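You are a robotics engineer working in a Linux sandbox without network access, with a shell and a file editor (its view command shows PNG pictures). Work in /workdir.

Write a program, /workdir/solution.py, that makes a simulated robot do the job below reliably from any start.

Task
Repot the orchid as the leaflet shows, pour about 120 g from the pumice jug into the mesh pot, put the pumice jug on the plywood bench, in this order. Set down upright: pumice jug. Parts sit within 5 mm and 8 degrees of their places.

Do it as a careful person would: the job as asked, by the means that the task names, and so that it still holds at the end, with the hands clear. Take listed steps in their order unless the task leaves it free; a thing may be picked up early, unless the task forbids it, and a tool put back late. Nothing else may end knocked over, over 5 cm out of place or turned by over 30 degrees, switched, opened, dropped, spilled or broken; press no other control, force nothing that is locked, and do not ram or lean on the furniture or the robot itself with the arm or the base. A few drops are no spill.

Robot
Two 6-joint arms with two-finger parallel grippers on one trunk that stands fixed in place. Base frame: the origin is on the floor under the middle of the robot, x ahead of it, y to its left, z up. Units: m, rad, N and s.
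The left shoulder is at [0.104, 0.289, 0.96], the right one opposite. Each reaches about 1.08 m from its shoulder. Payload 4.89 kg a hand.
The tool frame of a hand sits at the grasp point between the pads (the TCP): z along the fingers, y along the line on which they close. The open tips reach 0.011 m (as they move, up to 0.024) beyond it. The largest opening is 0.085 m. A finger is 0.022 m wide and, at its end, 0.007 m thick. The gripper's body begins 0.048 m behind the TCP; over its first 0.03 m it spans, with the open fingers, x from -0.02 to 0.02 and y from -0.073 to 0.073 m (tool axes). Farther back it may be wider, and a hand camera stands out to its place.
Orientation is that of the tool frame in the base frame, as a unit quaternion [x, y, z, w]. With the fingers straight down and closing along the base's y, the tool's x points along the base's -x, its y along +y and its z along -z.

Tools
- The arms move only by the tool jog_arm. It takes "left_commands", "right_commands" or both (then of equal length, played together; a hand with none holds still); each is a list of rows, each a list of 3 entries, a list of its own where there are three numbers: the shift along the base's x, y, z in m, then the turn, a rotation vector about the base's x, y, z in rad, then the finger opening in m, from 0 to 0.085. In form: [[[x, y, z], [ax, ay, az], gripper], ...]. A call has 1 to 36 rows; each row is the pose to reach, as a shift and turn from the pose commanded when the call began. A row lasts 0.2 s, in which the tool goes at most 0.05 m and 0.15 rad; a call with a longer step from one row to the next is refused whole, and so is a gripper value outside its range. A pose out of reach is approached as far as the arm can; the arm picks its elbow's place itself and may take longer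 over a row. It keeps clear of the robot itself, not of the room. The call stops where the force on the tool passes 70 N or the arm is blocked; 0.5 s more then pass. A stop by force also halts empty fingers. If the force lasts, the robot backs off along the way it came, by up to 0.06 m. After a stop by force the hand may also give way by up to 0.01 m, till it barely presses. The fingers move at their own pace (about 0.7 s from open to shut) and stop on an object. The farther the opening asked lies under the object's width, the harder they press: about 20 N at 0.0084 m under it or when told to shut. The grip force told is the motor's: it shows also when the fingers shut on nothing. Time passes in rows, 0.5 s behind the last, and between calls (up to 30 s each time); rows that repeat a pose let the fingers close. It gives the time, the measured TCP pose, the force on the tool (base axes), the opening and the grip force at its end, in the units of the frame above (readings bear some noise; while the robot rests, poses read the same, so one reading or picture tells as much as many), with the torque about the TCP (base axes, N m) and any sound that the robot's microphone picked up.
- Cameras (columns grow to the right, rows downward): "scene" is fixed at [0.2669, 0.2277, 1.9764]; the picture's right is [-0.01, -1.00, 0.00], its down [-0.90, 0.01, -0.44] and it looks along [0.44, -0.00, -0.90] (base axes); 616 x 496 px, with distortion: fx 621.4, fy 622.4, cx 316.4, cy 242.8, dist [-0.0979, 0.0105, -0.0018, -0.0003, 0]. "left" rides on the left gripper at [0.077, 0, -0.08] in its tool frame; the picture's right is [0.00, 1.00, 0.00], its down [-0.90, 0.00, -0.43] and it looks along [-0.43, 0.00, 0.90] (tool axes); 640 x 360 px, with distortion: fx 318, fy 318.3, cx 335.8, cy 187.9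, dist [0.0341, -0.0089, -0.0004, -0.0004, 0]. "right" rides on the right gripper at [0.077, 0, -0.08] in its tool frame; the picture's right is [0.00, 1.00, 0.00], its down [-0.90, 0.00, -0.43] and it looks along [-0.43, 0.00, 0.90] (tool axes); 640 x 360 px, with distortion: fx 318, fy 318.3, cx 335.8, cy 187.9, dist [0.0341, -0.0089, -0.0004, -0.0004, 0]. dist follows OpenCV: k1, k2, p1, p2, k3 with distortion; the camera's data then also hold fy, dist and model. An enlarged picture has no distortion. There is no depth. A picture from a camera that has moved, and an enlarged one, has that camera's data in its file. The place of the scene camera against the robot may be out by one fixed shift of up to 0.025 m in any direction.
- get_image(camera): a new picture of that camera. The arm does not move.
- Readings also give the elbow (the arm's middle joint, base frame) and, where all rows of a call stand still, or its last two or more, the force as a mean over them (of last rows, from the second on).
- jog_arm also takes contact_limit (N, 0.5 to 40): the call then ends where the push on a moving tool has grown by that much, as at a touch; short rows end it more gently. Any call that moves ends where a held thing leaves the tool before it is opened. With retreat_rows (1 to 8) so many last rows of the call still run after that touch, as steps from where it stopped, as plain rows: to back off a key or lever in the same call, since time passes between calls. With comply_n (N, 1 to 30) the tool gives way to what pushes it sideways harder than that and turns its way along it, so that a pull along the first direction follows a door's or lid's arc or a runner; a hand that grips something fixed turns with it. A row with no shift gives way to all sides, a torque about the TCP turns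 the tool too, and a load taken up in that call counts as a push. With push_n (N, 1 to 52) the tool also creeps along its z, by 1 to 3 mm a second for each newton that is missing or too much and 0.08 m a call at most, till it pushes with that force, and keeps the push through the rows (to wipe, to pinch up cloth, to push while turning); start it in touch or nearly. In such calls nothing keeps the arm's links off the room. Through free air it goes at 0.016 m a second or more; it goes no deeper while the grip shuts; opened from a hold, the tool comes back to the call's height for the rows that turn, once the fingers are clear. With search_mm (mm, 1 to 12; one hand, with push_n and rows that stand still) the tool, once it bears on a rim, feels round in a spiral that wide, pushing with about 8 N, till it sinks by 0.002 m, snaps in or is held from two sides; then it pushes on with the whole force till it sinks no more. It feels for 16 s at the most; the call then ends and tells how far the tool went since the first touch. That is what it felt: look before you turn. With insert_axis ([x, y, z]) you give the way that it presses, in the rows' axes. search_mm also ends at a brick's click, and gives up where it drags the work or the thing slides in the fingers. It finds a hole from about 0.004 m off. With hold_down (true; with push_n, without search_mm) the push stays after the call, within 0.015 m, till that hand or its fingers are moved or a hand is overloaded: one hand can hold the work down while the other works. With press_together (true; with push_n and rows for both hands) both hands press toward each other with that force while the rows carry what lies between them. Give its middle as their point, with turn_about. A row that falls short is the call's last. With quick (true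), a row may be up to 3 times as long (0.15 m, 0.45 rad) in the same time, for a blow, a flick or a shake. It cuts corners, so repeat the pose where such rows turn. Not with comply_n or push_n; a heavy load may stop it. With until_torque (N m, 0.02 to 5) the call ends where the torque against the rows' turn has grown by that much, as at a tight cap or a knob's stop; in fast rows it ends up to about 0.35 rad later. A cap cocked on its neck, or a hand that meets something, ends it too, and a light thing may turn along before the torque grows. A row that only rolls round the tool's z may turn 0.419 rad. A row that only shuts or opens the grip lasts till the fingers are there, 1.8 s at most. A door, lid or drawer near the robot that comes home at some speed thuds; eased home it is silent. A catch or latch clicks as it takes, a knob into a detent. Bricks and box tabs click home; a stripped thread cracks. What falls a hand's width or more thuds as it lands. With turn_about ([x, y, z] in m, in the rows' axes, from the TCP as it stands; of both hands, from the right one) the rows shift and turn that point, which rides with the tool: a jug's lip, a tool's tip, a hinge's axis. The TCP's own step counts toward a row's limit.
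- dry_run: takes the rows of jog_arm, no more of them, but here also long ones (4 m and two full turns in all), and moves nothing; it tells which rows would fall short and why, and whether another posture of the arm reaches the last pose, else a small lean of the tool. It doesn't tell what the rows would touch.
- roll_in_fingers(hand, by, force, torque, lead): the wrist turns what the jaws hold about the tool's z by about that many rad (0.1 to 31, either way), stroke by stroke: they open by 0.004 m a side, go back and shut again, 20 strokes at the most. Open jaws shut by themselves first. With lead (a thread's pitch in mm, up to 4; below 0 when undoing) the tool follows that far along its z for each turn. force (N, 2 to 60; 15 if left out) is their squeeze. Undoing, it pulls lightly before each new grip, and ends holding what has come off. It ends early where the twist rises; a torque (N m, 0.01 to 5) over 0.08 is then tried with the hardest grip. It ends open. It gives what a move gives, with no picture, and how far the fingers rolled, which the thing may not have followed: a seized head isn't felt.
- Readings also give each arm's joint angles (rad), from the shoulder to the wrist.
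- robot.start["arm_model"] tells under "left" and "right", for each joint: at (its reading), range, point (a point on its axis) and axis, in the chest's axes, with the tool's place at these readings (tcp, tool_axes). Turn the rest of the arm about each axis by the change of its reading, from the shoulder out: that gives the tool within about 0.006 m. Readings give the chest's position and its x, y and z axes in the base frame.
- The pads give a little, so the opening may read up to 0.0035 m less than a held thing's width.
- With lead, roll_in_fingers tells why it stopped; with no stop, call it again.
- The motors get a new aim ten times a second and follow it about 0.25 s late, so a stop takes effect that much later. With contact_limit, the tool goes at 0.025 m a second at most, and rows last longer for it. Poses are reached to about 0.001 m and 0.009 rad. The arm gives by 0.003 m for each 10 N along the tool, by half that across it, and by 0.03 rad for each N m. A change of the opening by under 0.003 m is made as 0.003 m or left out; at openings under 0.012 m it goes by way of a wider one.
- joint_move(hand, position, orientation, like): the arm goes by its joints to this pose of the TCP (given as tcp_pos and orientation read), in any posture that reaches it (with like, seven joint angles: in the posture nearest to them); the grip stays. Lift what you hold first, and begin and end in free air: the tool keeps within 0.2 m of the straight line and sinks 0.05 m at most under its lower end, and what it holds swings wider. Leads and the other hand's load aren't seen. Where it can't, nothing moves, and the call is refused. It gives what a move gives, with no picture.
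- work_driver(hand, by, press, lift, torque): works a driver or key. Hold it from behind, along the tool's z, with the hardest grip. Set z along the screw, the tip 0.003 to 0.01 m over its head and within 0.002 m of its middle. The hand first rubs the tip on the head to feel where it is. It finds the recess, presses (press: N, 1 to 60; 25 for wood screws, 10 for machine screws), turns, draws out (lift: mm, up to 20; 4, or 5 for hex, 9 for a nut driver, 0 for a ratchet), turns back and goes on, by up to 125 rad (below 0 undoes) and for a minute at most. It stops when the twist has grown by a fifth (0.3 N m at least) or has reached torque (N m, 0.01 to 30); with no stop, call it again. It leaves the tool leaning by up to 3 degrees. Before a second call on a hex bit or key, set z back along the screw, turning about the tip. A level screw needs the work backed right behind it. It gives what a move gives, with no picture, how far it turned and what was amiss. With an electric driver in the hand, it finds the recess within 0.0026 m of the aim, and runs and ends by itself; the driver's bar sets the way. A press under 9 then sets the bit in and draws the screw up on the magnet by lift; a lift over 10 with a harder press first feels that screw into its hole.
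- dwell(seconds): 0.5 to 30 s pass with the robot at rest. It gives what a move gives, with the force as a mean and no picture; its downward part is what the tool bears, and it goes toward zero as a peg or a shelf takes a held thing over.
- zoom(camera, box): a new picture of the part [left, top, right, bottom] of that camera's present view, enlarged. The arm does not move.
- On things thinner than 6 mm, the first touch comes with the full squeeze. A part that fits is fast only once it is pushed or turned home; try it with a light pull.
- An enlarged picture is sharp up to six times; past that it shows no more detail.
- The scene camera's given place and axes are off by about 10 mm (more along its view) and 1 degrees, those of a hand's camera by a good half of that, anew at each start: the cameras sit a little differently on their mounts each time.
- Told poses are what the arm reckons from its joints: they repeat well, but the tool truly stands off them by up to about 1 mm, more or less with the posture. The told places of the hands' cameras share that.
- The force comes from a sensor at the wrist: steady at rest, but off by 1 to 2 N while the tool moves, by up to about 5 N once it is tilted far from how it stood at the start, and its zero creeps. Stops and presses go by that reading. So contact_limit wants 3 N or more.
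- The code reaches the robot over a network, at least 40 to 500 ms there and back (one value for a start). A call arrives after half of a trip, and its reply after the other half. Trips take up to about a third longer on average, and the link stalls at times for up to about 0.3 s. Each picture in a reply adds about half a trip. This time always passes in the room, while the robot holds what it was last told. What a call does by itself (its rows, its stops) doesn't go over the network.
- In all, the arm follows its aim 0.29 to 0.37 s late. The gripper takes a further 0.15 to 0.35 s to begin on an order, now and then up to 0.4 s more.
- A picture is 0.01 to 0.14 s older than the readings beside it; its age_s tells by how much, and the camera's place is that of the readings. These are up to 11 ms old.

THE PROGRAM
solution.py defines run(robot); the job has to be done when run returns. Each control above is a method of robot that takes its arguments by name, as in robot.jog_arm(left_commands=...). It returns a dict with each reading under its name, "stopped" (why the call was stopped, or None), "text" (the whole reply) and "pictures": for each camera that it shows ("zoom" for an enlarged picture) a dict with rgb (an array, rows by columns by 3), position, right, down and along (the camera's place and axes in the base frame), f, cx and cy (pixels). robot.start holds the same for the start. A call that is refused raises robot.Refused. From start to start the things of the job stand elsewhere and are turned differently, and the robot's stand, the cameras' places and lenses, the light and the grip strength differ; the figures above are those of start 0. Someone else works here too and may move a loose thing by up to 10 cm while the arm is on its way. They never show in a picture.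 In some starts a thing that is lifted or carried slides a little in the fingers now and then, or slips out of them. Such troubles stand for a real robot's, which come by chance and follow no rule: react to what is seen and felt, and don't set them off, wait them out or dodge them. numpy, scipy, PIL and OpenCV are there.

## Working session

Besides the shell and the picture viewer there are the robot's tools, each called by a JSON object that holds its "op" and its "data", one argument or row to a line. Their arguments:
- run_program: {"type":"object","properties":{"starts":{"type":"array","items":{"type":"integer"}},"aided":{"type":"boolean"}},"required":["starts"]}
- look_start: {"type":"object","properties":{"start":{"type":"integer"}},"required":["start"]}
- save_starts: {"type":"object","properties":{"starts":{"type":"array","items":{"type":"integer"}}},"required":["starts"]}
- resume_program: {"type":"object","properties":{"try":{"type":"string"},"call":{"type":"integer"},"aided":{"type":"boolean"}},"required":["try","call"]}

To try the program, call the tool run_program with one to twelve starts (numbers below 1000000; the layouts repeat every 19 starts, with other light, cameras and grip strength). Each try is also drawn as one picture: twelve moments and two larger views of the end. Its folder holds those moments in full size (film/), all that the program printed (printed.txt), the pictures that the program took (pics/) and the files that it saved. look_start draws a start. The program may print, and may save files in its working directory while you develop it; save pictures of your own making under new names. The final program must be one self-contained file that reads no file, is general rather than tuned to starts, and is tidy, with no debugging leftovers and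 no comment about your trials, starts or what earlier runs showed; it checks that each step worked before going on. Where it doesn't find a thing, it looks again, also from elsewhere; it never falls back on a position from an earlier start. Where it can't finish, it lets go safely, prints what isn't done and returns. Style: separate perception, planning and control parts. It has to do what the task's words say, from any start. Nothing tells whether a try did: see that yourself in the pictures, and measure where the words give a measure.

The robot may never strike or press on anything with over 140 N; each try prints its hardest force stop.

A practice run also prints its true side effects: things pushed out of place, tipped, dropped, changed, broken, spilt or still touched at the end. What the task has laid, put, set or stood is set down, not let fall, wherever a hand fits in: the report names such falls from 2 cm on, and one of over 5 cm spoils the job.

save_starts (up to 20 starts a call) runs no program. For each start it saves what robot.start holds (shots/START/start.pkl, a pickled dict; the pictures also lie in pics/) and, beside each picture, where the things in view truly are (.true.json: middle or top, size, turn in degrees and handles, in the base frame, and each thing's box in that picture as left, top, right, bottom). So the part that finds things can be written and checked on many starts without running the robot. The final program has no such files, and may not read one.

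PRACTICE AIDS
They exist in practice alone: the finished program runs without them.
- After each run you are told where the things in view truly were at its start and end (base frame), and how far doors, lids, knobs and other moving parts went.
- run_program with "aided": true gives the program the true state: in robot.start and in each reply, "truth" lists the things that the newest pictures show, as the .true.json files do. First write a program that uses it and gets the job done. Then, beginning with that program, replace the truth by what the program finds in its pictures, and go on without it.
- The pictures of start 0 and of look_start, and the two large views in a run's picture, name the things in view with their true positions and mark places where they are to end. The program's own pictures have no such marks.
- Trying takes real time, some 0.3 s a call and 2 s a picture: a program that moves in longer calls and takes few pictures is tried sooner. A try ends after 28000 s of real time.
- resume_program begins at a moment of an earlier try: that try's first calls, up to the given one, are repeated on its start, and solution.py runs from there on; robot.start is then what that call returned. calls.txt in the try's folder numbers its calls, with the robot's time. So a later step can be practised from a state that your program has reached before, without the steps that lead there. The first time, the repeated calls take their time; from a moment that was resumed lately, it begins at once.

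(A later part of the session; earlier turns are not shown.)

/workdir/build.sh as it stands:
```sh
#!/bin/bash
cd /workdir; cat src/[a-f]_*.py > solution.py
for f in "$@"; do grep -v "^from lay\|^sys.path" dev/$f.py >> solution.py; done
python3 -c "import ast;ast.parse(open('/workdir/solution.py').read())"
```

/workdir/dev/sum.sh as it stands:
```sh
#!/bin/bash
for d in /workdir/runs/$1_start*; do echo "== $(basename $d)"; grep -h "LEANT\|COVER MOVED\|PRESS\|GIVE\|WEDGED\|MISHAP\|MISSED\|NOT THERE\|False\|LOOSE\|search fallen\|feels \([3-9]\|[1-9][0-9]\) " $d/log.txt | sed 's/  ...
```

{"op": "resume_program", "data": {
  "try": "086_start282",
  "call": 114
}}

```text
start 282: the program ran to its end; ended at 551 s after 62 calls; force stops 0; side effects: none; picture: runs/089_start282/film.png
truly, at the start (base frame, m): pot riser middle [0.596, 0.01, 0.75], turned -8.0 degrees; mesh pot middle [0.764, -0.059, 0.793], turned 92.0 degrees; air cone middle [0.559, 0.143, 0.764], turned 42.0 degrees; potbound orchid middle [0.73, 0.391, 0.869], turned -119.0 degrees; green cane middle [0.588, 0.349, 0.846], turned -90.0 degrees; water level gauge middle [0.585, 0.301, 0.791], turned -90.0 degrees; yellow name tag middle [0.586, 0.251, 0.791], turned -90.0 degrees; pumice jug middle [0.57, -0.152, 0.803], turned -130.0 degrees; plywood bench top [0.81, -0.179, 0.74], turned -90.0 degrees; green riser middle [0.6, -0.306, 0.807], turned -90.0 degrees; red riser middle [0.6, -0.254, 0.784], turned -90.0 degrees; blue riser middle [0.6, -0.358, 0.799], turned -90.0 degrees; yellow mist nozzle middle [0.73, -0.244, 0.755], turned -90.0 degrees; yellow riser middle [0.6, -0.41, 0.792], turned -90.0 degrees
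truly, at the end (base frame, m): mesh pot middle [0.729, 0.16, 0.821], turned -90.0 degrees; air cone middle [0.729, 0.161, 0.796], turned 40.0 degrees; potbound orchid middle [0.73, 0.165, 0.902], turned -90.0 degrees; green cane middle [0.588, 0.349, 0.846], turned -90.0 degrees; water level gauge middle [0.585, 0.301, 0.791], turned -90.0 degrees; yellow name tag middle [0.586, 0.251, 0.791], turned -90.0 degrees; pumice jug middle [0.57, -0.152, 0.803], turned -130.0 degrees; plywood bench top [0.81, -0.179, 0.74], turned -90.0 degrees; glazed cover pot middle [0.73, 0.161, 0.798], turned -90.0 degrees; outgrown clear pot middle [0.728, 0.388, 0.776], turned -119.0 degrees; blue riser middle [0.6, -0.358, 0.799], turned -90.0 degrees; yellow riser middle [0.6, -0.41, 0.792], turned -90.0 degrees; green riser middle [0.6, -0.306, 0.807], turned -90.0 degrees; pressure gauge middle [0.6, -0.462, 0.771], turned -90.0 degrees; red riser middle [0.6, -0.254, 0.784], turned -90.0 degrees
```

```bash
cd /workdir; cut -c1-220 runs/089_start282/log.txt
```

```text
  371    grip 0.085 0.0851 0.2 [1.1, -0.6, 0.1]
  378 MISSED orchid [726.7 387.0 740.4] yaw -118.6 tilt 0.1 su 0.36 0.43 0.30
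  391 MISSED orchid [726.7 387.0 740.4] yaw -118.6 tilt 0.1 su 0.40 0.41 0.24
  430 search orchid [716.8 281.7 738.1] yaw -149.9 tilt 0.1 su 0.50
  449 look orchid [716.8 280.5 736.3] yaw -150.3 tilt 0.3 su 0.66
  465    grip 0.016 0.0268 40.4 [1.6, -0.9, 0.8]
  468   took orchid w 0.0268 F 40.4 tool [704.0 274.2 1041.0] yaw 29.7 tilt 179.4
  474   held orchid [ 2.5  5.3 -0.7] ang 2.4 su 0.66
  483   lowered orchid feels 2 [-0.  -0.5  2.1] tilt 0
  485    grip 0.045 0.0452 0.1 [2.3, -1.2, 0.7]
  499    grip 0.085 0.0851 0.1 [1.4, -0.5, 0.1]
  505 look orchid [729.1 161.0 772.9] yaw -94.5 tilt 0.1 su 0.80 0.80 0.80 0.59 SEAT [-1.1  0.8  0.9] -4.7 0.59 False
  520    grip 0.016 0.0268 40.8 [1.6, -1.3, 1.0]
  522   took orchid w 0.0268 F 40.4 tool [728.2 145.7 976.3] yaw 85.5 tilt 179.8
  529   lowered orchid feels 2 [0.4 0.5 1. ] tilt 0
  530    grip 0.045 0.0448 0.1 [1.6, -0.5, 0.5]
  545    grip 0.085 0.0848 0.1 [1.2, -0.8, -0.2]
  551 look orchid [728.5 160.6 772.7] yaw -90.0 tilt 0.2 su 0.87 0.87 0.87 0.63 SEAT [-0.5  0.3  0.8] -0.3 0.21 True
```

```bash
cd /workdir; ./build.sh trace; cp solution.py /workdir/dev/last_trace.txt
```

```text
(no output)
```

{"op": "run_program", "data": {
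  "starts": [300,301,302,303,304,305,306,307]
}}

```text
start 300: the program ran to its end; ended at 1482 s after 428 calls; force stops 0; side effects: none; picture: runs/090_start300/film.png
truly, at the start (base frame, m): pot riser middle [0.677, 0.228, 0.75], turned -95.0 degrees; mesh pot middle [0.846, 0.064, 0.793], turned 105.0 degrees; air cone middle [0.741, 0.429, 0.764], turned 47.0 degrees; potbound orchid middle [0.834, 0.5, 0.869], turned -99.0 degrees; green cane middle [0.688, 0.448, 0.846], turned -90.0 degrees; water level gauge middle [0.685, 0.401, 0.791], turned -90.0 degrees; yellow name tag middle [0.686, 0.351, 0.791], turned -90.0 degrees; pumice jug middle [0.676, -0.045, 0.803], turned -150.0 degrees; plywood bench top [0.91, -0.079, 0.74], turned -90.0 degrees
truly, at the end (base frame, m): mesh pot middle [0.83, 0.26, 0.821], turned -90.0 degrees; potbound orchid middle [0.832, 0.265, 0.902], turned -89.0 degrees; green cane middle [0.878, 0.26, 0.932], turned -98.0 degrees; water level gauge middle [0.81, 0.219, 0.877], turned 12.0 degrees; yellow name tag middle [0.808, 0.301, 0.887], turned -152.0 degrees; pumice jug middle [0.643, -0.05, 0.803], turned 161.0 degrees; plywood bench top [0.91, -0.079, 0.74], turned -90.0 degrees; yellow riser middle [0.7, -0.31, 0.792], turned -90.0 degrees; pressure gauge middle [0.7, -0.362, 0.771], turned -90.0 degrees; blue riser middle [0.7, -0.258, 0.799], turned -90.0 degrees; nozzle strainer middle [0.7, -0.439, 0.759], turned -90.0 degrees
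While placing the gauge: the arm did not get through (stopped in row 10 (left hand): the held thing left the tool; the commanded pose is now the measured one).
While placing the gauge: the arm did not get through (stopped in row 14 (left hand): the held thing left the tool; the commanded pose is now the measured one).
While pouring the pumice: the arm did not get through (stopped in row 6 (left hand): the held thing left the tool; the commanded pose is now the measured one).
Done; about 119 g were poured.

start 301: the program ran to its end; ended at 1302 s after 360 calls; force stops 0; side effects: none; picture: runs/090_start301/film.png
truly, at the start (base frame, m): pot riser middle [0.596, 0.01, 0.75], turned -8.0 degrees; mesh pot middle [0.764, -0.059, 0.793], turned 92.0 degrees; air cone middle [0.559, 0.143, 0.764], turned 42.0 degrees; potbound orchid middle [0.73, 0.391, 0.869], turned -119.0 degrees; green cane middle [0.588, 0.349, 0.846], turned -90.0 degrees; water level gauge middle [0.585, 0.301, 0.791], turned -90.0 degrees; yellow name tag middle [0.586, 0.251, 0.791], turned -90.0 degrees; pumice jug middle [0.57, -0.152, 0.803], turned -130.0 degrees; plywood bench top [0.81, -0.179, 0.74], turned -90.0 degrees; red riser middle [0.6, -0.254, 0.784], turned -90.0 degrees; green riser middle [0.6, -0.306, 0.807], turned -90.0 degrees; blue riser middle [0.6, -0.358, 0.799], turned -90.0 degrees; glazed cover pot middle [0.73, 0.161, 0.798], turned -90.0 degrees; yellow mist nozzle middle [0.73, -0.244, 0.755], turned -90.0 degrees; outgrown clear pot middle [0.728, 0.388, 0.776], turned -119.0 degrees; yellow riser middle [0.6, -0.41, 0.792], turned -90.0 degrees
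truly, at the end (base frame, m): mesh pot middle [0.73, 0.16, 0.821], turned -90.0 degrees; potbound orchid middle [0.733, 0.163, 0.902], turned -90.0 degrees; green cane middle [0.78, 0.16, 0.932], turned -74.0 degrees; water level gauge middle [0.709, 0.12, 0.877], turned -90.0 degrees; yellow name tag middle [0.708, 0.202, 0.887], turned -152.0 degrees; pumice jug middle [0.545, -0.086, 0.803], turned 133.0 degrees; plywood bench top [0.81, -0.179, 0.74], turned -90.0 degrees; blue riser middle [0.6, -0.358, 0.799], turned -90.0 degrees; yellow riser middle [0.6, -0.41, 0.792], turned -90.0 degrees; green riser middle [0.6, -0.306, 0.807], turned -90.0 degrees; pressure gauge middle [0.6, -0.462, 0.771], turned -90.0 degrees; red riser middle [0.6, -0.254, 0.784], turned -90.0 degrees
Done; about 116 g were poured.

start 302: the program ran to its end; ended at 959 s after 315 calls; force stops 0; side effects: none; picture: runs/090_start302/film.png
truly, at the start (base frame, m): pot riser middle [0.572, 0.082, 0.75], turned -126.0 degrees; mesh pot middle [0.885, -0.053, 0.793], turned 168.0 degrees; air cone middle [0.747, -0.11, 0.764], turned 18.0 degrees; potbound orchid middle [0.703, 0.374, 0.869], turned -112.0 degrees; green cane middle [0.588, 0.348, 0.846], turned -90.0 degrees; water level gauge middle [0.585, 0.301, 0.791], turned -90.0 degrees; yellow name tag middle [0.586, 0.251, 0.791], turned -90.0 degrees; pumice jug middle [0.565, -0.144, 0.803], turned 31.0 degrees; plywood bench top [0.81, -0.179, 0.74], turned -90.0 degrees; glazed cover pot middle [0.73, 0.161, 0.798], turned -90.0 degrees; outgrown clear pot middle [0.701, 0.37, 0.776], turned -112.0 degrees
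truly, at the end (base frame, m): mesh pot middle [0.729, 0.161, 0.821], turned -90.0 degrees; air cone middle [0.731, 0.16, 0.796], turned 16.0 degrees; potbound orchid middle [0.73, 0.164, 0.902], turned -91.0 degrees; green cane middle [0.778, 0.162, 0.932], turned -94.0 degrees; water level gauge middle [0.708, 0.12, 0.877], turned -90.0 degrees; yellow name tag middle [0.708, 0.202, 0.887], turned -152.0 degrees; pumice jug middle [0.545, -0.088, 0.803], turned 131.0 degrees; plywood bench top [0.81, -0.179, 0.74], turned -90.0 degrees; blue riser middle [0.6, -0.358, 0.799], turned -90.0 degrees; yellow riser middle [0.6, -0.41, 0.792], turned -90.0 degrees; green riser middle [0.6, -0.306, 0.807], turned -90.0 degrees; red riser middle [0.6, -0.254, 0.784], turned -90.0 degrees
Done; about 120 g were poured.

start 303: the program ran to its end; ended at 1013 s after 328 calls; force stops 0; side effects: none; picture: runs/090_start303/film.png
truly, at the start (base frame, m): pot riser middle [0.719, 0.075, 0.75], turned -176.0 degrees; mesh pot middle [0.958, -0.054, 0.793], turned -156.0 degrees; air cone middle [0.659, 0.375, 0.764], turned -28.0 degrees; potbound orchid middle [0.83, 0.377, 0.869], turned -71.0 degrees; green cane middle [0.738, 0.349, 0.846], turned -90.0 degrees; water level gauge middle [0.735, 0.301, 0.791], turned -90.0 degrees; yellow name tag middle [0.736, 0.251, 0.791], turned -90.0 degrees; pumice jug middle [0.779, -0.056, 0.803], turned 88.0 degrees; plywood bench top [0.96, -0.179, 0.74], turned -90.0 degrees
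truly, at the end (base frame, m): mesh pot middle [0.881, 0.162, 0.821], turned -90.0 degrees; potbound orchid middle [0.883, 0.166, 0.902], turned -90.0 degrees; green cane middle [0.928, 0.161, 0.932], turned -82.0 degrees; water level gauge middle [0.86, 0.121, 0.877], turned -90.0 degrees; yellow name tag middle [0.86, 0.204, 0.887], turned -152.0 degrees; pumice jug middle [0.683, -0.152, 0.803], turned 159.0 degrees; plywood bench top [0.96, -0.179, 0.74], turned -90.0 degrees; blue riser middle [0.75, -0.358, 0.799], turned -90.0 degrees; yellow riser middle [0.75, -0.41, 0.792], turned -90.0 degrees; green riser middle [0.75, -0.306, 0.807], turned -90.0 degrees; pressure gauge middle [0.75, -0.462, 0.771], turned -90.0 degrees
Done; about 119 g were poured.

start 304: the program ran to its end; ended at 1007 s after 333 calls; force stops 0; side effects: none; picture: runs/090_start304/film.png
truly, at the start (base frame, m): pot riser middle [0.803, 0.106, 0.75], turned -85.0 degrees; mesh pot middle [1.034, -0.022, 0.793], turned -64.0 degrees; air cone middle [0.72, 0.225, 0.764], turned -78.0 degrees; potbound orchid middle [0.818, 0.441, 0.869], turned -89.0 degrees; green cane middle [0.738, 0.449, 0.846], turned -90.0 degrees; water level gauge middle [0.735, 0.401, 0.791], turned -90.0 degrees; yellow name tag middle [0.736, 0.351, 0.791], turned -90.0 degrees; pumice jug middle [0.76, -0.043, 0.803], turned 111.0 degrees; plywood bench top [0.96, -0.079, 0.74], turned -90.0 degrees
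truly, at the end (base frame, m): mesh pot middle [0.88, 0.261, 0.821], turned -90.0 degrees; potbound orchid middle [0.881, 0.266, 0.902], turned -90.0 degrees; green cane middle [0.931, 0.261, 0.932], turned -98.0 degrees; water level gauge middle [0.859, 0.221, 0.877], turned -89.0 degrees; yellow name tag middle [0.859, 0.303, 0.887], turned -152.0 degrees; pumice jug middle [0.682, -0.055, 0.803], turned 161.0 degrees; plywood bench top [0.96, -0.079, 0.74], turned -90.0 degrees; yellow riser middle [0.75, -0.31, 0.792], turned -90.0 degrees; pressure gauge middle [0.75, -0.362, 0.771], turned -90.0 degrees
Done; about 118 g were poured.

start 305: the program ran to its end; ended at 1117 s after 331 calls; force stops 0; side effects: none; picture: runs/090_start305/film.png
truly, at the start (base frame, m): pot riser middle [0.619, 0.126, 0.75], turned -97.0 degrees; mesh pot middle [0.782, 0.061, 0.793], turned 93.0 degrees; air cone middle [0.621, 0.257, 0.764], turned -49.0 degrees; potbound orchid middle [0.742, 0.499, 0.869], turned -90.0 degrees; green cane middle [0.638, 0.449, 0.846], turned -90.0 degrees; water level gauge middle [0.635, 0.401, 0.791], turned -90.0 degrees; yellow name tag middle [0.636, 0.351, 0.791], turned -90.0 degrees; pumice jug middle [0.62, -0.018, 0.803], turned -82.0 degrees; plywood bench top [0.86, -0.079, 0.74], turned -90.0 degrees; green riser middle [0.65, -0.206, 0.807], turned -90.0 degrees; red riser middle [0.65, -0.154, 0.784], turned -90.0 degrees; blue riser middle [0.65, -0.258, 0.799], turned -90.0 degrees
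truly, at the end (base frame, m): mesh pot middle [0.78, 0.261, 0.821], turned -91.0 degrees; potbound orchid middle [0.782, 0.264, 0.902], turned -90.0 degrees; green cane middle [0.826, 0.26, 0.932], turned -82.0 degrees; water level gauge middle [0.758, 0.221, 0.877], turned -90.0 degrees; yellow name tag middle [0.759, 0.305, 0.887], turned -153.0 degrees; pumice jug middle [0.605, -0.049, 0.803], turned 160.0 degrees; plywood bench top [0.86, -0.079, 0.74], turned -90.0 degrees; blue riser middle [0.65, -0.258, 0.799], turned -90.0 degrees; green riser middle [0.65, -0.206, 0.807], turned -90.0 degrees
Done; about 119 g were poured.

start 306: the program ran to its end; ended at 1373 s after 426 calls; force stops 0; side effects: none; picture: runs/090_start306/film.png
truly, at the start (base frame, m): pot riser middle [0.613, 0.027, 0.75], turned -88.0 degrees; mesh pot middle [0.849, -0.107, 0.793], turned -166.0 degrees; air cone middle [0.916, 0.288, 0.764], turned 63.0 degrees; potbound orchid middle [0.735, 0.388, 0.869], turned -103.0 degrees; green cane middle [0.638, 0.348, 0.846], turned -90.0 degrees; water level gauge middle [0.635, 0.301, 0.791], turned -90.0 degrees; yellow name tag middle [0.636, 0.251, 0.791], turned -90.0 degrees; pumice jug middle [0.636, -0.101, 0.803], turned 180.0 degrees; plywood bench top [0.86, -0.179, 0.74], turned -90.0 degrees; green riser middle [0.65, -0.306, 0.807], turned -90.0 degrees; red riser middle [0.65, -0.254, 0.784], turned -90.0 degrees; blue riser middle [0.65, -0.358, 0.799], turned -90.0 degrees; outgrown clear pot middle [0.734, 0.384, 0.776], turned -103.0 degrees; yellow riser middle [0.65, -0.41, 0.792], turned -90.0 degrees
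truly, at the end (base frame, m): mesh pot middle [0.78, 0.161, 0.821], turned -91.0 degrees; potbound orchid middle [0.784, 0.165, 0.902], turned -94.0 degrees; green cane middle [0.828, 0.16, 0.932], turned -109.0 degrees; water level gauge middle [0.759, 0.121, 0.877], turned -90.0 degrees; yellow name tag middle [0.759, 0.203, 0.887], turned -153.0 degrees; pumice jug middle [0.609, -0.091, 0.803], turned 158.0 degrees; plywood bench top [0.86, -0.179, 0.74], turned -90.0 degrees; blue riser middle [0.65, -0.358, 0.799], turned -90.0 degrees; yellow riser middle [0.65, -0.41, 0.792], turned -90.0 degrees; green riser middle [0.65, -0.306, 0.807], turned -90.0 degrees; pressure gauge middle [0.65, -0.462, 0.771], turned -90.0 degrees; red riser middle [0.65, -0.254, 0.784], turned -90.0 degrees
While placing the riser: the arm did not get through (stopped in row 14 (left hand): the held thing left the tool; the commanded pose is now the measured one).
Done; about 119 g were poured.

start 307: the program ran to its end; ended at 988 s after 314 calls; force stops 0; side effects: none; picture: runs/090_start307/film.png
truly, at the start (base frame, m): pot riser middle [0.538, 0.013, 0.75], turned 180.0 degrees; mesh pot middle [0.756, -0.029, 0.793], turned 69.0 degrees; air cone middle [0.593, 0.475, 0.764], turned -160.0 degrees; potbound orchid middle [0.728, 0.379, 0.869], turned -61.0 degrees; green cane middle [0.588, 0.348, 0.846], turned -90.0 degrees; water level gauge middle [0.585, 0.301, 0.791], turned -90.0 degrees; yellow name tag middle [0.586, 0.251, 0.791], turned -90.0 degrees; pumice jug middle [0.578, -0.152, 0.803], turned 20.0 degrees; plywood bench top [0.81, -0.179, 0.74], turned -90.0 degrees
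truly, at the end (base frame, m): mesh pot middle [0.729, 0.161, 0.821], turned -90.0 degrees; potbound orchid middle [0.73, 0.164, 0.902], turned -92.0 degrees; green cane middle [0.777, 0.161, 0.932], turned -94.0 degrees; water level gauge middle [0.708, 0.12, 0.877], turned -90.0 degrees; yellow name tag middle [0.707, 0.202, 0.887], turned -152.0 degrees; pumice jug middle [0.544, -0.087, 0.803], turned 132.0 degrees; plywood bench top [0.81, -0.179, 0.74], turned -90.0 degrees; blue riser middle [0.6, -0.358, 0.799], turned -90.0 degrees; yellow riser middle [0.6, -0.41, 0.792], turned -90.0 degrees; green riser middle [0.6, -0.306, 0.807], turned -90.0 degrees; red riser middle [0.6, -0.254, 0.784], turned -90.0 degrees
Done; about 118 g were poured.
```

```bash
cd /workdir; dev/sum.sh 090 7
```

```text
== 090_start300
 181 NOT THERE riser [674.7 227.3 739.7] yaw 23.6 tilt 0.0 0.13
 189 MISSED riser [676.7 227.0 739.9] yaw 24.9 tilt 0.0 su 0.22 0.21 0.22
 194 MISSED riser [676.7 227.0 739.9] yaw 24.9 tilt 0.0 su 0.20 0.24 0.22
 636 MISHAP the arm did not get through (stopped in row 10 (left hand): the held thing left the tool; the commanded pose is n
 654 MISSED gauge [686.2 400.1 746.1] yaw 14.0 tilt 0.7 su 0.54 0.56 0.29
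 664 MISSED gauge [686.2 400.1 746.1] yaw 14.0 tilt 0.7 su 0.47 0.57 0.32
 728 MISSED gauge [800.1 513.3 746.1] yaw 6.0 tilt 1.1 su 0.29 0.24 0.30
0.0 T8 95.7 T3 T3 119.4 
== 090_start301
0.0 T9 94.6 T3 105.1 T2 114.3 T1 T1 114.3 116.1 
== 090_start302
0.0 T8 88.1 T3 107.3 T2 113.0 T1 120.3 
== 090_start303
 277 look mesh pot [885.3 158.8 768.9] yaw 0.6 tilt 0.1 su 0.82 0.84 0.82 SEAT [ 5.6 -1.9 -0.4] 0.6 1.29 False
0.0 T8 103.2 T2 114.3 T1 113.5 T1 118.7 
== 090_start304
 329 look mesh pot [881.7 264.7 768.1] yaw 1.4 tilt 0.1 su 0.79 0.80 0.82 SEAT [0.6 1.5 0.5] 1.4 0.56 False
0.0 T9 78.7 T4 100.8 T2 104.3 T2 118.3 
== 090_start305
 1070 jug slid [8.3 6.7] swing 13.2 su 0.60 tilt 8.0 LOOSE
0.0 T8 86.2 T3 109.4 T1 109.8 T1 112.6 T1 118.7 
== 090_start306
 183 MISHAP the arm did not get through (stopped in row 14 (left hand): the held thing left the tool; the commanded pose is n
 198 MISSED riser [612.9 27.5 739.4] yaw 31.5 tilt 0.0 su 0.18 0.20 0.04
 204 MISSED riser [612.9 27.5 739.4] yaw 31.5 tilt 0.0 su 0.18 0.20 0.06
 273 NOT THERE riser [677.0 92.7 739.3] yaw 44.9 tilt 0.0 0.26
 430 NOT THERE air cone [914.1 280.7 740.4] yaw 6.0 tilt 0.0 0.07
 447 MISSED air cone [916.1 287.9 740.1] yaw 6.0 tilt 0.0 su 0.16 0.22 0.05
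 463 MISSED air cone [916.1 287.9 740.1] yaw 6.0 tilt 0.0 su 0.07 0.07 0.09
0.0 T8 104.9 T2 110.4 T1 109.0 T1 114.7 T1 112.9 T1 119.2 
== 090_start307
0.0 T9 92.1 T3 113.5 T1 117.8 
```

```bash
cd /workdir; for f in $(grep -l "search fallen name tag\|look name tag.*tilt \(8[0-9]\|9[0-9]\)\." runs/*/log.txt); do echo "== $f"; grep -h "name tag\|MISHAP" $f | sed -n '/tilt \(8[0-9]\|9[0-9]\)\./,$p' | grep -v "MISSED\|search name\|TRUE" | sed 's/the arm did not get through (stopped in//; s/; the commanded pose is now the measured one)//' | cut -c1-135 | head -9; done; ls dev/*drop* dev/x_*
```

```text
== runs/055_start1/log.txt
 1440 look name tag [716.9 342.5 741.1] yaw -26.2 tilt 89.9 su 0.75
 1440 MISHAP there is no way to move the name tag | w 0.0853 [620.0 349.2 907.5] yaw 139.8 tilt 175.4 None
== runs/055_start3/log.txt
 1084 look name tag [179.2 410.1 752.9] yaw -0.1 tilt 94.1 su 0.76
 1084 MISHAP there is no way to move the name tag | w 0.0853 [289.3 435.9 911.6] yaw 29.9 tilt 141.5 None
 1099 MISHAP the arm did not get through (it fell short) | w 0.0853 [186.7 386.7 855.0] yaw 165.6 tilt 141.9 None
== runs/055_start5/log.txt
 1040 search fallen name tag [674.3 210.4 742.0] yaw 122.5 tilt 90.2 su 0.66
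 1078 look name tag [674.9 210.9 741.0] yaw -29.3 tilt 90.1 su 0.78
 1078 MISHAP there is no way to move the name tag | w 0.0851 [660.3 231.5 901.9] yaw 62.2 tilt 175.3 None
 1114 look name tag [674.9 210.8 741.1] yaw 81.4 tilt 90.2 su 0.87
 1114 MISHAP there is no way to move the name tag | w 0.0851 [660.5 232.2 900.8] yaw 61.8 tilt 175.5 None
== runs/057_start0/log.txt
 1702 search fallen name tag [753.4 105.9 742.0] yaw 170.0 tilt 91.0 su 0.56
 1730 look name tag [753.1 106.3 741.3] yaw -18.0 tilt 89.8 su 1.00
 1759   took name tag w 0.0176 F 19.5 tool [770.3 145.9 811.2] yaw -114.3 tilt 170.0
 1771   lowered name tag feels 2 [0.3 0.1 0.6] tilt 90
 1803 look name tag [745.2 145.9 741.4] yaw 37.0 tilt 90.2 su 0.98
 1831   took name tag w 0.0181 F 19.8 tool [685.2 170.3 811.8] yaw -23.3 tilt 154.0
 1834 MISHAP  row 13 (left hand): the held thing left the tool | w 0.0111 [698.9 247.0 852.3] yaw -70.4 tilt 144.5 stopped in row 13 (l
 1865 look name tag [708.6 193.8 741.6] yaw -102.7 tilt 90.2 su 0.97
 1886   took name tag w 0.0181 F 19.5 tool [643.7 194.8 811.7] yaw -0.9 tilt 154.0
== runs/057_start4/log.txt
 1101 search fallen name tag [624.4 26.2 742.1] yaw -33.6 tilt 90.3 su 0.60
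 1132 look name tag [624.9 25.9 740.8] yaw 124.6 tilt 89.9 su 0.81
 1160   took name tag w 0.0181 F 41.7 tool [664.3 72.3 810.3] yaw 50.3 tilt 162.0
 1172   lowered name tag feels 2 [-0.   0.6  0.8] tilt 90
 1194 look name tag [594.6 14.2 740.9] yaw -138.6 tilt 90.1 su 1.00
 1213   took name tag w 0.0181 F 31.3 tool [542.8 53.7 810.6] yaw 142.1 tilt 154.0
 1221   lowered name tag feels 2 [0.2 0.3 0.6] tilt 90
 1244 look name tag [596.1 78.4 740.9] yaw -119.5 tilt 90.0 su 0.92
 1264   took name tag w 0.0181 F 42.1 tool [541.4 112.2 811.1] yaw 147.5 tilt 154.2
== runs/057_start6/log.txt
 1377 search fallen name tag [758.2 81.3 742.9] yaw 178.7 tilt 91.9 su 0.59
 1404 look name tag [758.1 80.7 741.9] yaw -9.2 tilt 89.6 su 0.70
 1404 MISHAP there is no way to move the name tag | w 0.0852 [763.9 99.3 858.7] yaw -107.0 tilt 176.0 None
 1435 look name tag [758.2 81.0 741.6] yaw -6.8 tilt 89.7 su 1.00
 1435 MISHAP there is no way to move the name tag | w 0.0852 [762.6 150.0 859.6] yaw 12.6 tilt 163.9 None
== runs/078_start274/log.txt
 1484 search fallen name tag [628.3 294.3 746.0] yaw 134.3 tilt 91.5 su 0.54
 1524 look name tag [628.9 293.5 741.9] yaw -91.4 tilt 89.3 su 0.87
 1572   took name tag w 0.0176 F 23.7 tool [693.8 340.1 811.4] yaw -144.2 tilt 154.7
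 1587 MISHAP  row 5 (left hand): the held thing left the tool | w 0.0103 [483.2 51.1 816.2] yaw -41.2 tilt 154.6 stopped in row 5 (left
 1636 look name tag [656.7 267.6 834.2] yaw 32.6 tilt 121.0 su 0.97 SEAT [ 9.5 -3.8 -8.8] -85.9 17.44 False
 1658 NOT THERE name tag [656.2 269.8 835.0] yaw 32.7 tilt 121.0 0.32
 1703 look name tag [567.5 366.1 748.4] yaw 0.2 tilt 63.9 su 0.84
 1739 MISHAP the fingers met something on their way to the name tag | w 0.0185 [533.1 267.9 834.1] yaw -74.1 tilt 138.0 None
 1873 search fallen name tag [574.0 2.2 739.6] yaw 179.7 tilt 90.8 su 0.71
dev/x_drop.py
dev/x_drop.py
dev/x_dry.py
dev/x_fall.py
dev/x_grip.py
dev/x_land.py
dev/x_lay.py
dev/x_orc.py
dev/x_peek.py
dev/x_pour.py
dev/x_reseat.py
dev/x_survey.py
dev/x_tagoff.py
dev/x_torque.py
```

```bash
cd /workdir; for f in runs/057_start0 runs/057_start4; do echo "== $f"; grep -h "name tag\|MISHAP" $f/log.txt | sed -n '/tilt \(8[0-9]\|9[0-9]\)\./,$p' | grep -v "MISSED\|search name\|TRUE" | sed 's/the arm did not get through (stopped in//; s/; the commanded pose is now the measured one)//' | cut -c1-135 | tail -n +9; cat $f/printed.txt | tail -2; done; cat dev/x_drop.py; echo; grep -h "MISHAP" runs/0[6-9]*/log.txt | grep -c .; grep -h "left the tool\|not in the hand\|no longer" runs/0[6-9]*/printed.txt | sed 's/:.*//' | sort | uniq -c; ls -d runs/0[6-9]* | wc -l
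```

```text
== runs/057_start0
 1886   took name tag w 0.0181 F 19.5 tool [643.7 194.8 811.7] yaw -0.9 tilt 154.0
 1904   lowered name tag feels 2 [-0.7  0.6 -0.9] tilt 1
 1922 look name tag [735.9 350.3 747.5] yaw 178.1 tilt 0.9 su 0.94
 1938   took name tag w 0.0021 F 13.9 tool [736.9 329.4 882.7] yaw 87.5 tilt 144.7
 1950   lowered name tag feels 2 [ 0.5 -0.   0.8] tilt 1
 1972 look name tag [859.7 305.1 842.8] yaw 118.0 tilt 2.3 su 0.83 0.74 SEAT [ 0.9 -0.  -0.1] -0.3 True
['riser ok0', 'mesh pot ok0', 'air cone ok1', 'orchid FAILED', 'cane ok0', 'gauge ok1', 'name tag ok2']
== runs/057_start4
 1264   took name tag w 0.0181 F 42.1 tool [541.4 112.2 811.1] yaw 147.5 tilt 154.2
 1272   lowered name tag feels 2 [0.1 0.  0.6] tilt 90
 1294 look name tag [598.6 141.3 740.9] yaw -107.1 tilt 89.9 su 0.96
 1314   took name tag w 0.0181 F 42.1 tool [540.6 170.3 811.3] yaw 153.2 tilt 153.9
 1322   lowered name tag feels 2 [ 0.5 -0.1  0.7] tilt 90
 1346 look name tag [600.9 205.7 740.8] yaw 13.8 tilt 89.9 su 1.00
 1366   took name tag w 0.0181 F 41.9 tool [541.0 229.1 810.9] yaw 159.1 tilt 154.1
 1374   lowered name tag feels 2 [0.3 0.1 0.8] tilt 90
 1378 MISHAP the name tag does not sit in its place | w 0.0265 [541.2 141.7 816.1] yaw 150.2 tilt 154.3 None
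 1396 look name tag [597.8 109.4 741.0] yaw 58.2 tilt 90.0 su 0.97
 1416   took name tag w 0.0176 F 30.7 tool [541.3 141.0 811.2] yaw 149.4 tilt 154.1
 1424   lowered name tag feels 2 [ 0.1 -0.   0.3] tilt 90
 1447 look name tag [595.7 46.2 741.0] yaw 56.0 tilt 90.0 su 1.00
 1467   took name tag w 0.0176 F 30.7 tool [542.9 83.8 811.1] yaw 145.9 tilt 154.1
 1475   lowered name tag feels 2 [0.2 0.2 0.5] tilt 90
 1498 look name tag [596.9 110.3 740.8] yaw -105.4 tilt 89.9 su 1.00
 1517   took name tag w 0.0176 F 30.5 tool [540.7 141.9 810.9] yaw 149.7 tilt 153.8
 1525   lowered name tag feels 2 [ 0.4 -0.1  0.8] tilt 90
 1548 look name tag [595.2 46.4 740.8] yaw 48.0 tilt 89.9 su 1.00
 1568   took name tag w 0.0181 F 41.6 tool [542.3 82.7 810.6] yaw 145.5 tilt 154.3
 1576   lowered name tag feels 2 [-0.1  0.3  0.8] tilt 90
 1598 look name tag [597.6 110.1 740.8] yaw -50.7 tilt 89.8 su 1.00
 1618   took name tag w 0.0181 F 42.0 tool [541.5 142.1 810.9] yaw 150.0 tilt 154.2
 1626   lowered name tag feels 2 [-0.2  0.1  0.5] tilt 90
 1630 MISHAP the name tag does not sit in its place | w 0.0265 [541.6 83.2 816.3] yaw 144.9 tilt 154.3 None
['riser ok0', 'mesh pot ok0', 'air cone ok0', 'orchid ok1', 'cane ok0', 'gauge FAILED', 'name tag FAILED']

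DROPS={}
_carry=Hand.carry
def _dropping(h,tool):
    part=h.plan.part
    if part not in DROPS: return _carry(h,tool)
    u=DROPS.pop(part); arm=h.arm; held=h.plan.held
    way=h.bench.space(part).route(arm.aim,tool,arm.width()+0.002,load_points(part,held),spot(held))
    rows=resample([arm.aim,*way[::2],way[-1]],0.04,4.8); k=max(0,min(len(rows)-1,int(u*len(rows)))-2)
    if k>6: arm.play(rows[:k-6]); rows=rows[k-6:]; k=6
    rows=rows[:k+3]; op=[arm.opening]*k+[part.held[1]+0.012]*3
    arm.reading=arm.robot.jog_arm(left_commands=[[(spot(P)-spot(arm.aim)).tolist(),rotvec(arm.aim,P).tolist(),o] for P,o in zip(rows,op)])
    arm.aim=arm.pose(); arm.opening=op[-1]; arm.grip(op[-1]); arm.grip(part.squeeze)
    log('DROPPED',part.name,round(u,2),_fmt(arm.pose()@held)); raise Failed('dropped on purpose')
Hand.carry=_dropping
def _rng(robot): return np.random.default_rng(int(robot.start['pictures']['scene']['rgb'][::7,::7].sum()))

63
      1     raise Failed(f"the {part.name} is not in the hand")
      1 <run_path>.Failed
      2 While placing the air cone
      2 While placing the cane
      3 While placing the gauge
      5 While placing the mesh pot
      4 While placing the name tag
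      1 While placing the orchid
      6 While placing the riser
     10 While pouring the pumice
104
```

```bash
cd /workdir; ls; cat build.sh; wc -l src/*; ls dev | head -80
```

```text
build.sh
dev
mont.py
pics
runs
shots
solution.py
src
start0
#!/bin/bash
cd /workdir; cat src/[a-f]_*.py > solution.py
for f in "$@"; do grep -v "^from lay\|^sys.path" dev/$f.py >> solution.py; done
python3 -c "import ast;ast.parse(open('/workdir/solution.py').read())"
  140 src/a_geometry.py
  199 src/b_kit.py
  536 src/c_perception.py
  404 src/d_planning.py
   74 src/e_control.py
  549 src/f_job.py
 1902 total
aided.py
ba0.py
ba1.py
cal.pkl
dat.py
e1.py
e10.py
e11.py
e12.py
e13.py
e14.py
e15.py
e16.py
e2.py
e3.py
e4.py
e5.py
e6.py
e7.py
e8.py
e9.py
gauge0.py
last_trace.txt
lay.py
lib0.py
lib1.py
logs.py
ls.sh
meas.py
mkstate.py
mkworlds.py
mont.py
o.png
off.py
orch1.py
orch2.py
orch3.py
orch4.py
pt.py
pushcover.py
r237.py
resume.py
sim.py
state.py
sum.sh
t1.py
t2.py
t5.py
t_207.py
t_230.py
t_237.py
t_al.py
t_all.py
t_bench.py
t_cal.py
t_cone.py
t_cone2.py
t_cov.py
t_cover.py
t_cur.py
t_dbg.py
t_dbg2.py
t_dbg3.py
t_dbg4.py
t_facets.py
t_fall.py
t_ff.py
t_foot.py
t_g.py
t_hand.py
t_jug.py
t_kin.py
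t_l.py
t_l2.py
t_look.py
t_m.py
t_meshstat.py
t_moved.py
t_ms.py
t_orc.py
```

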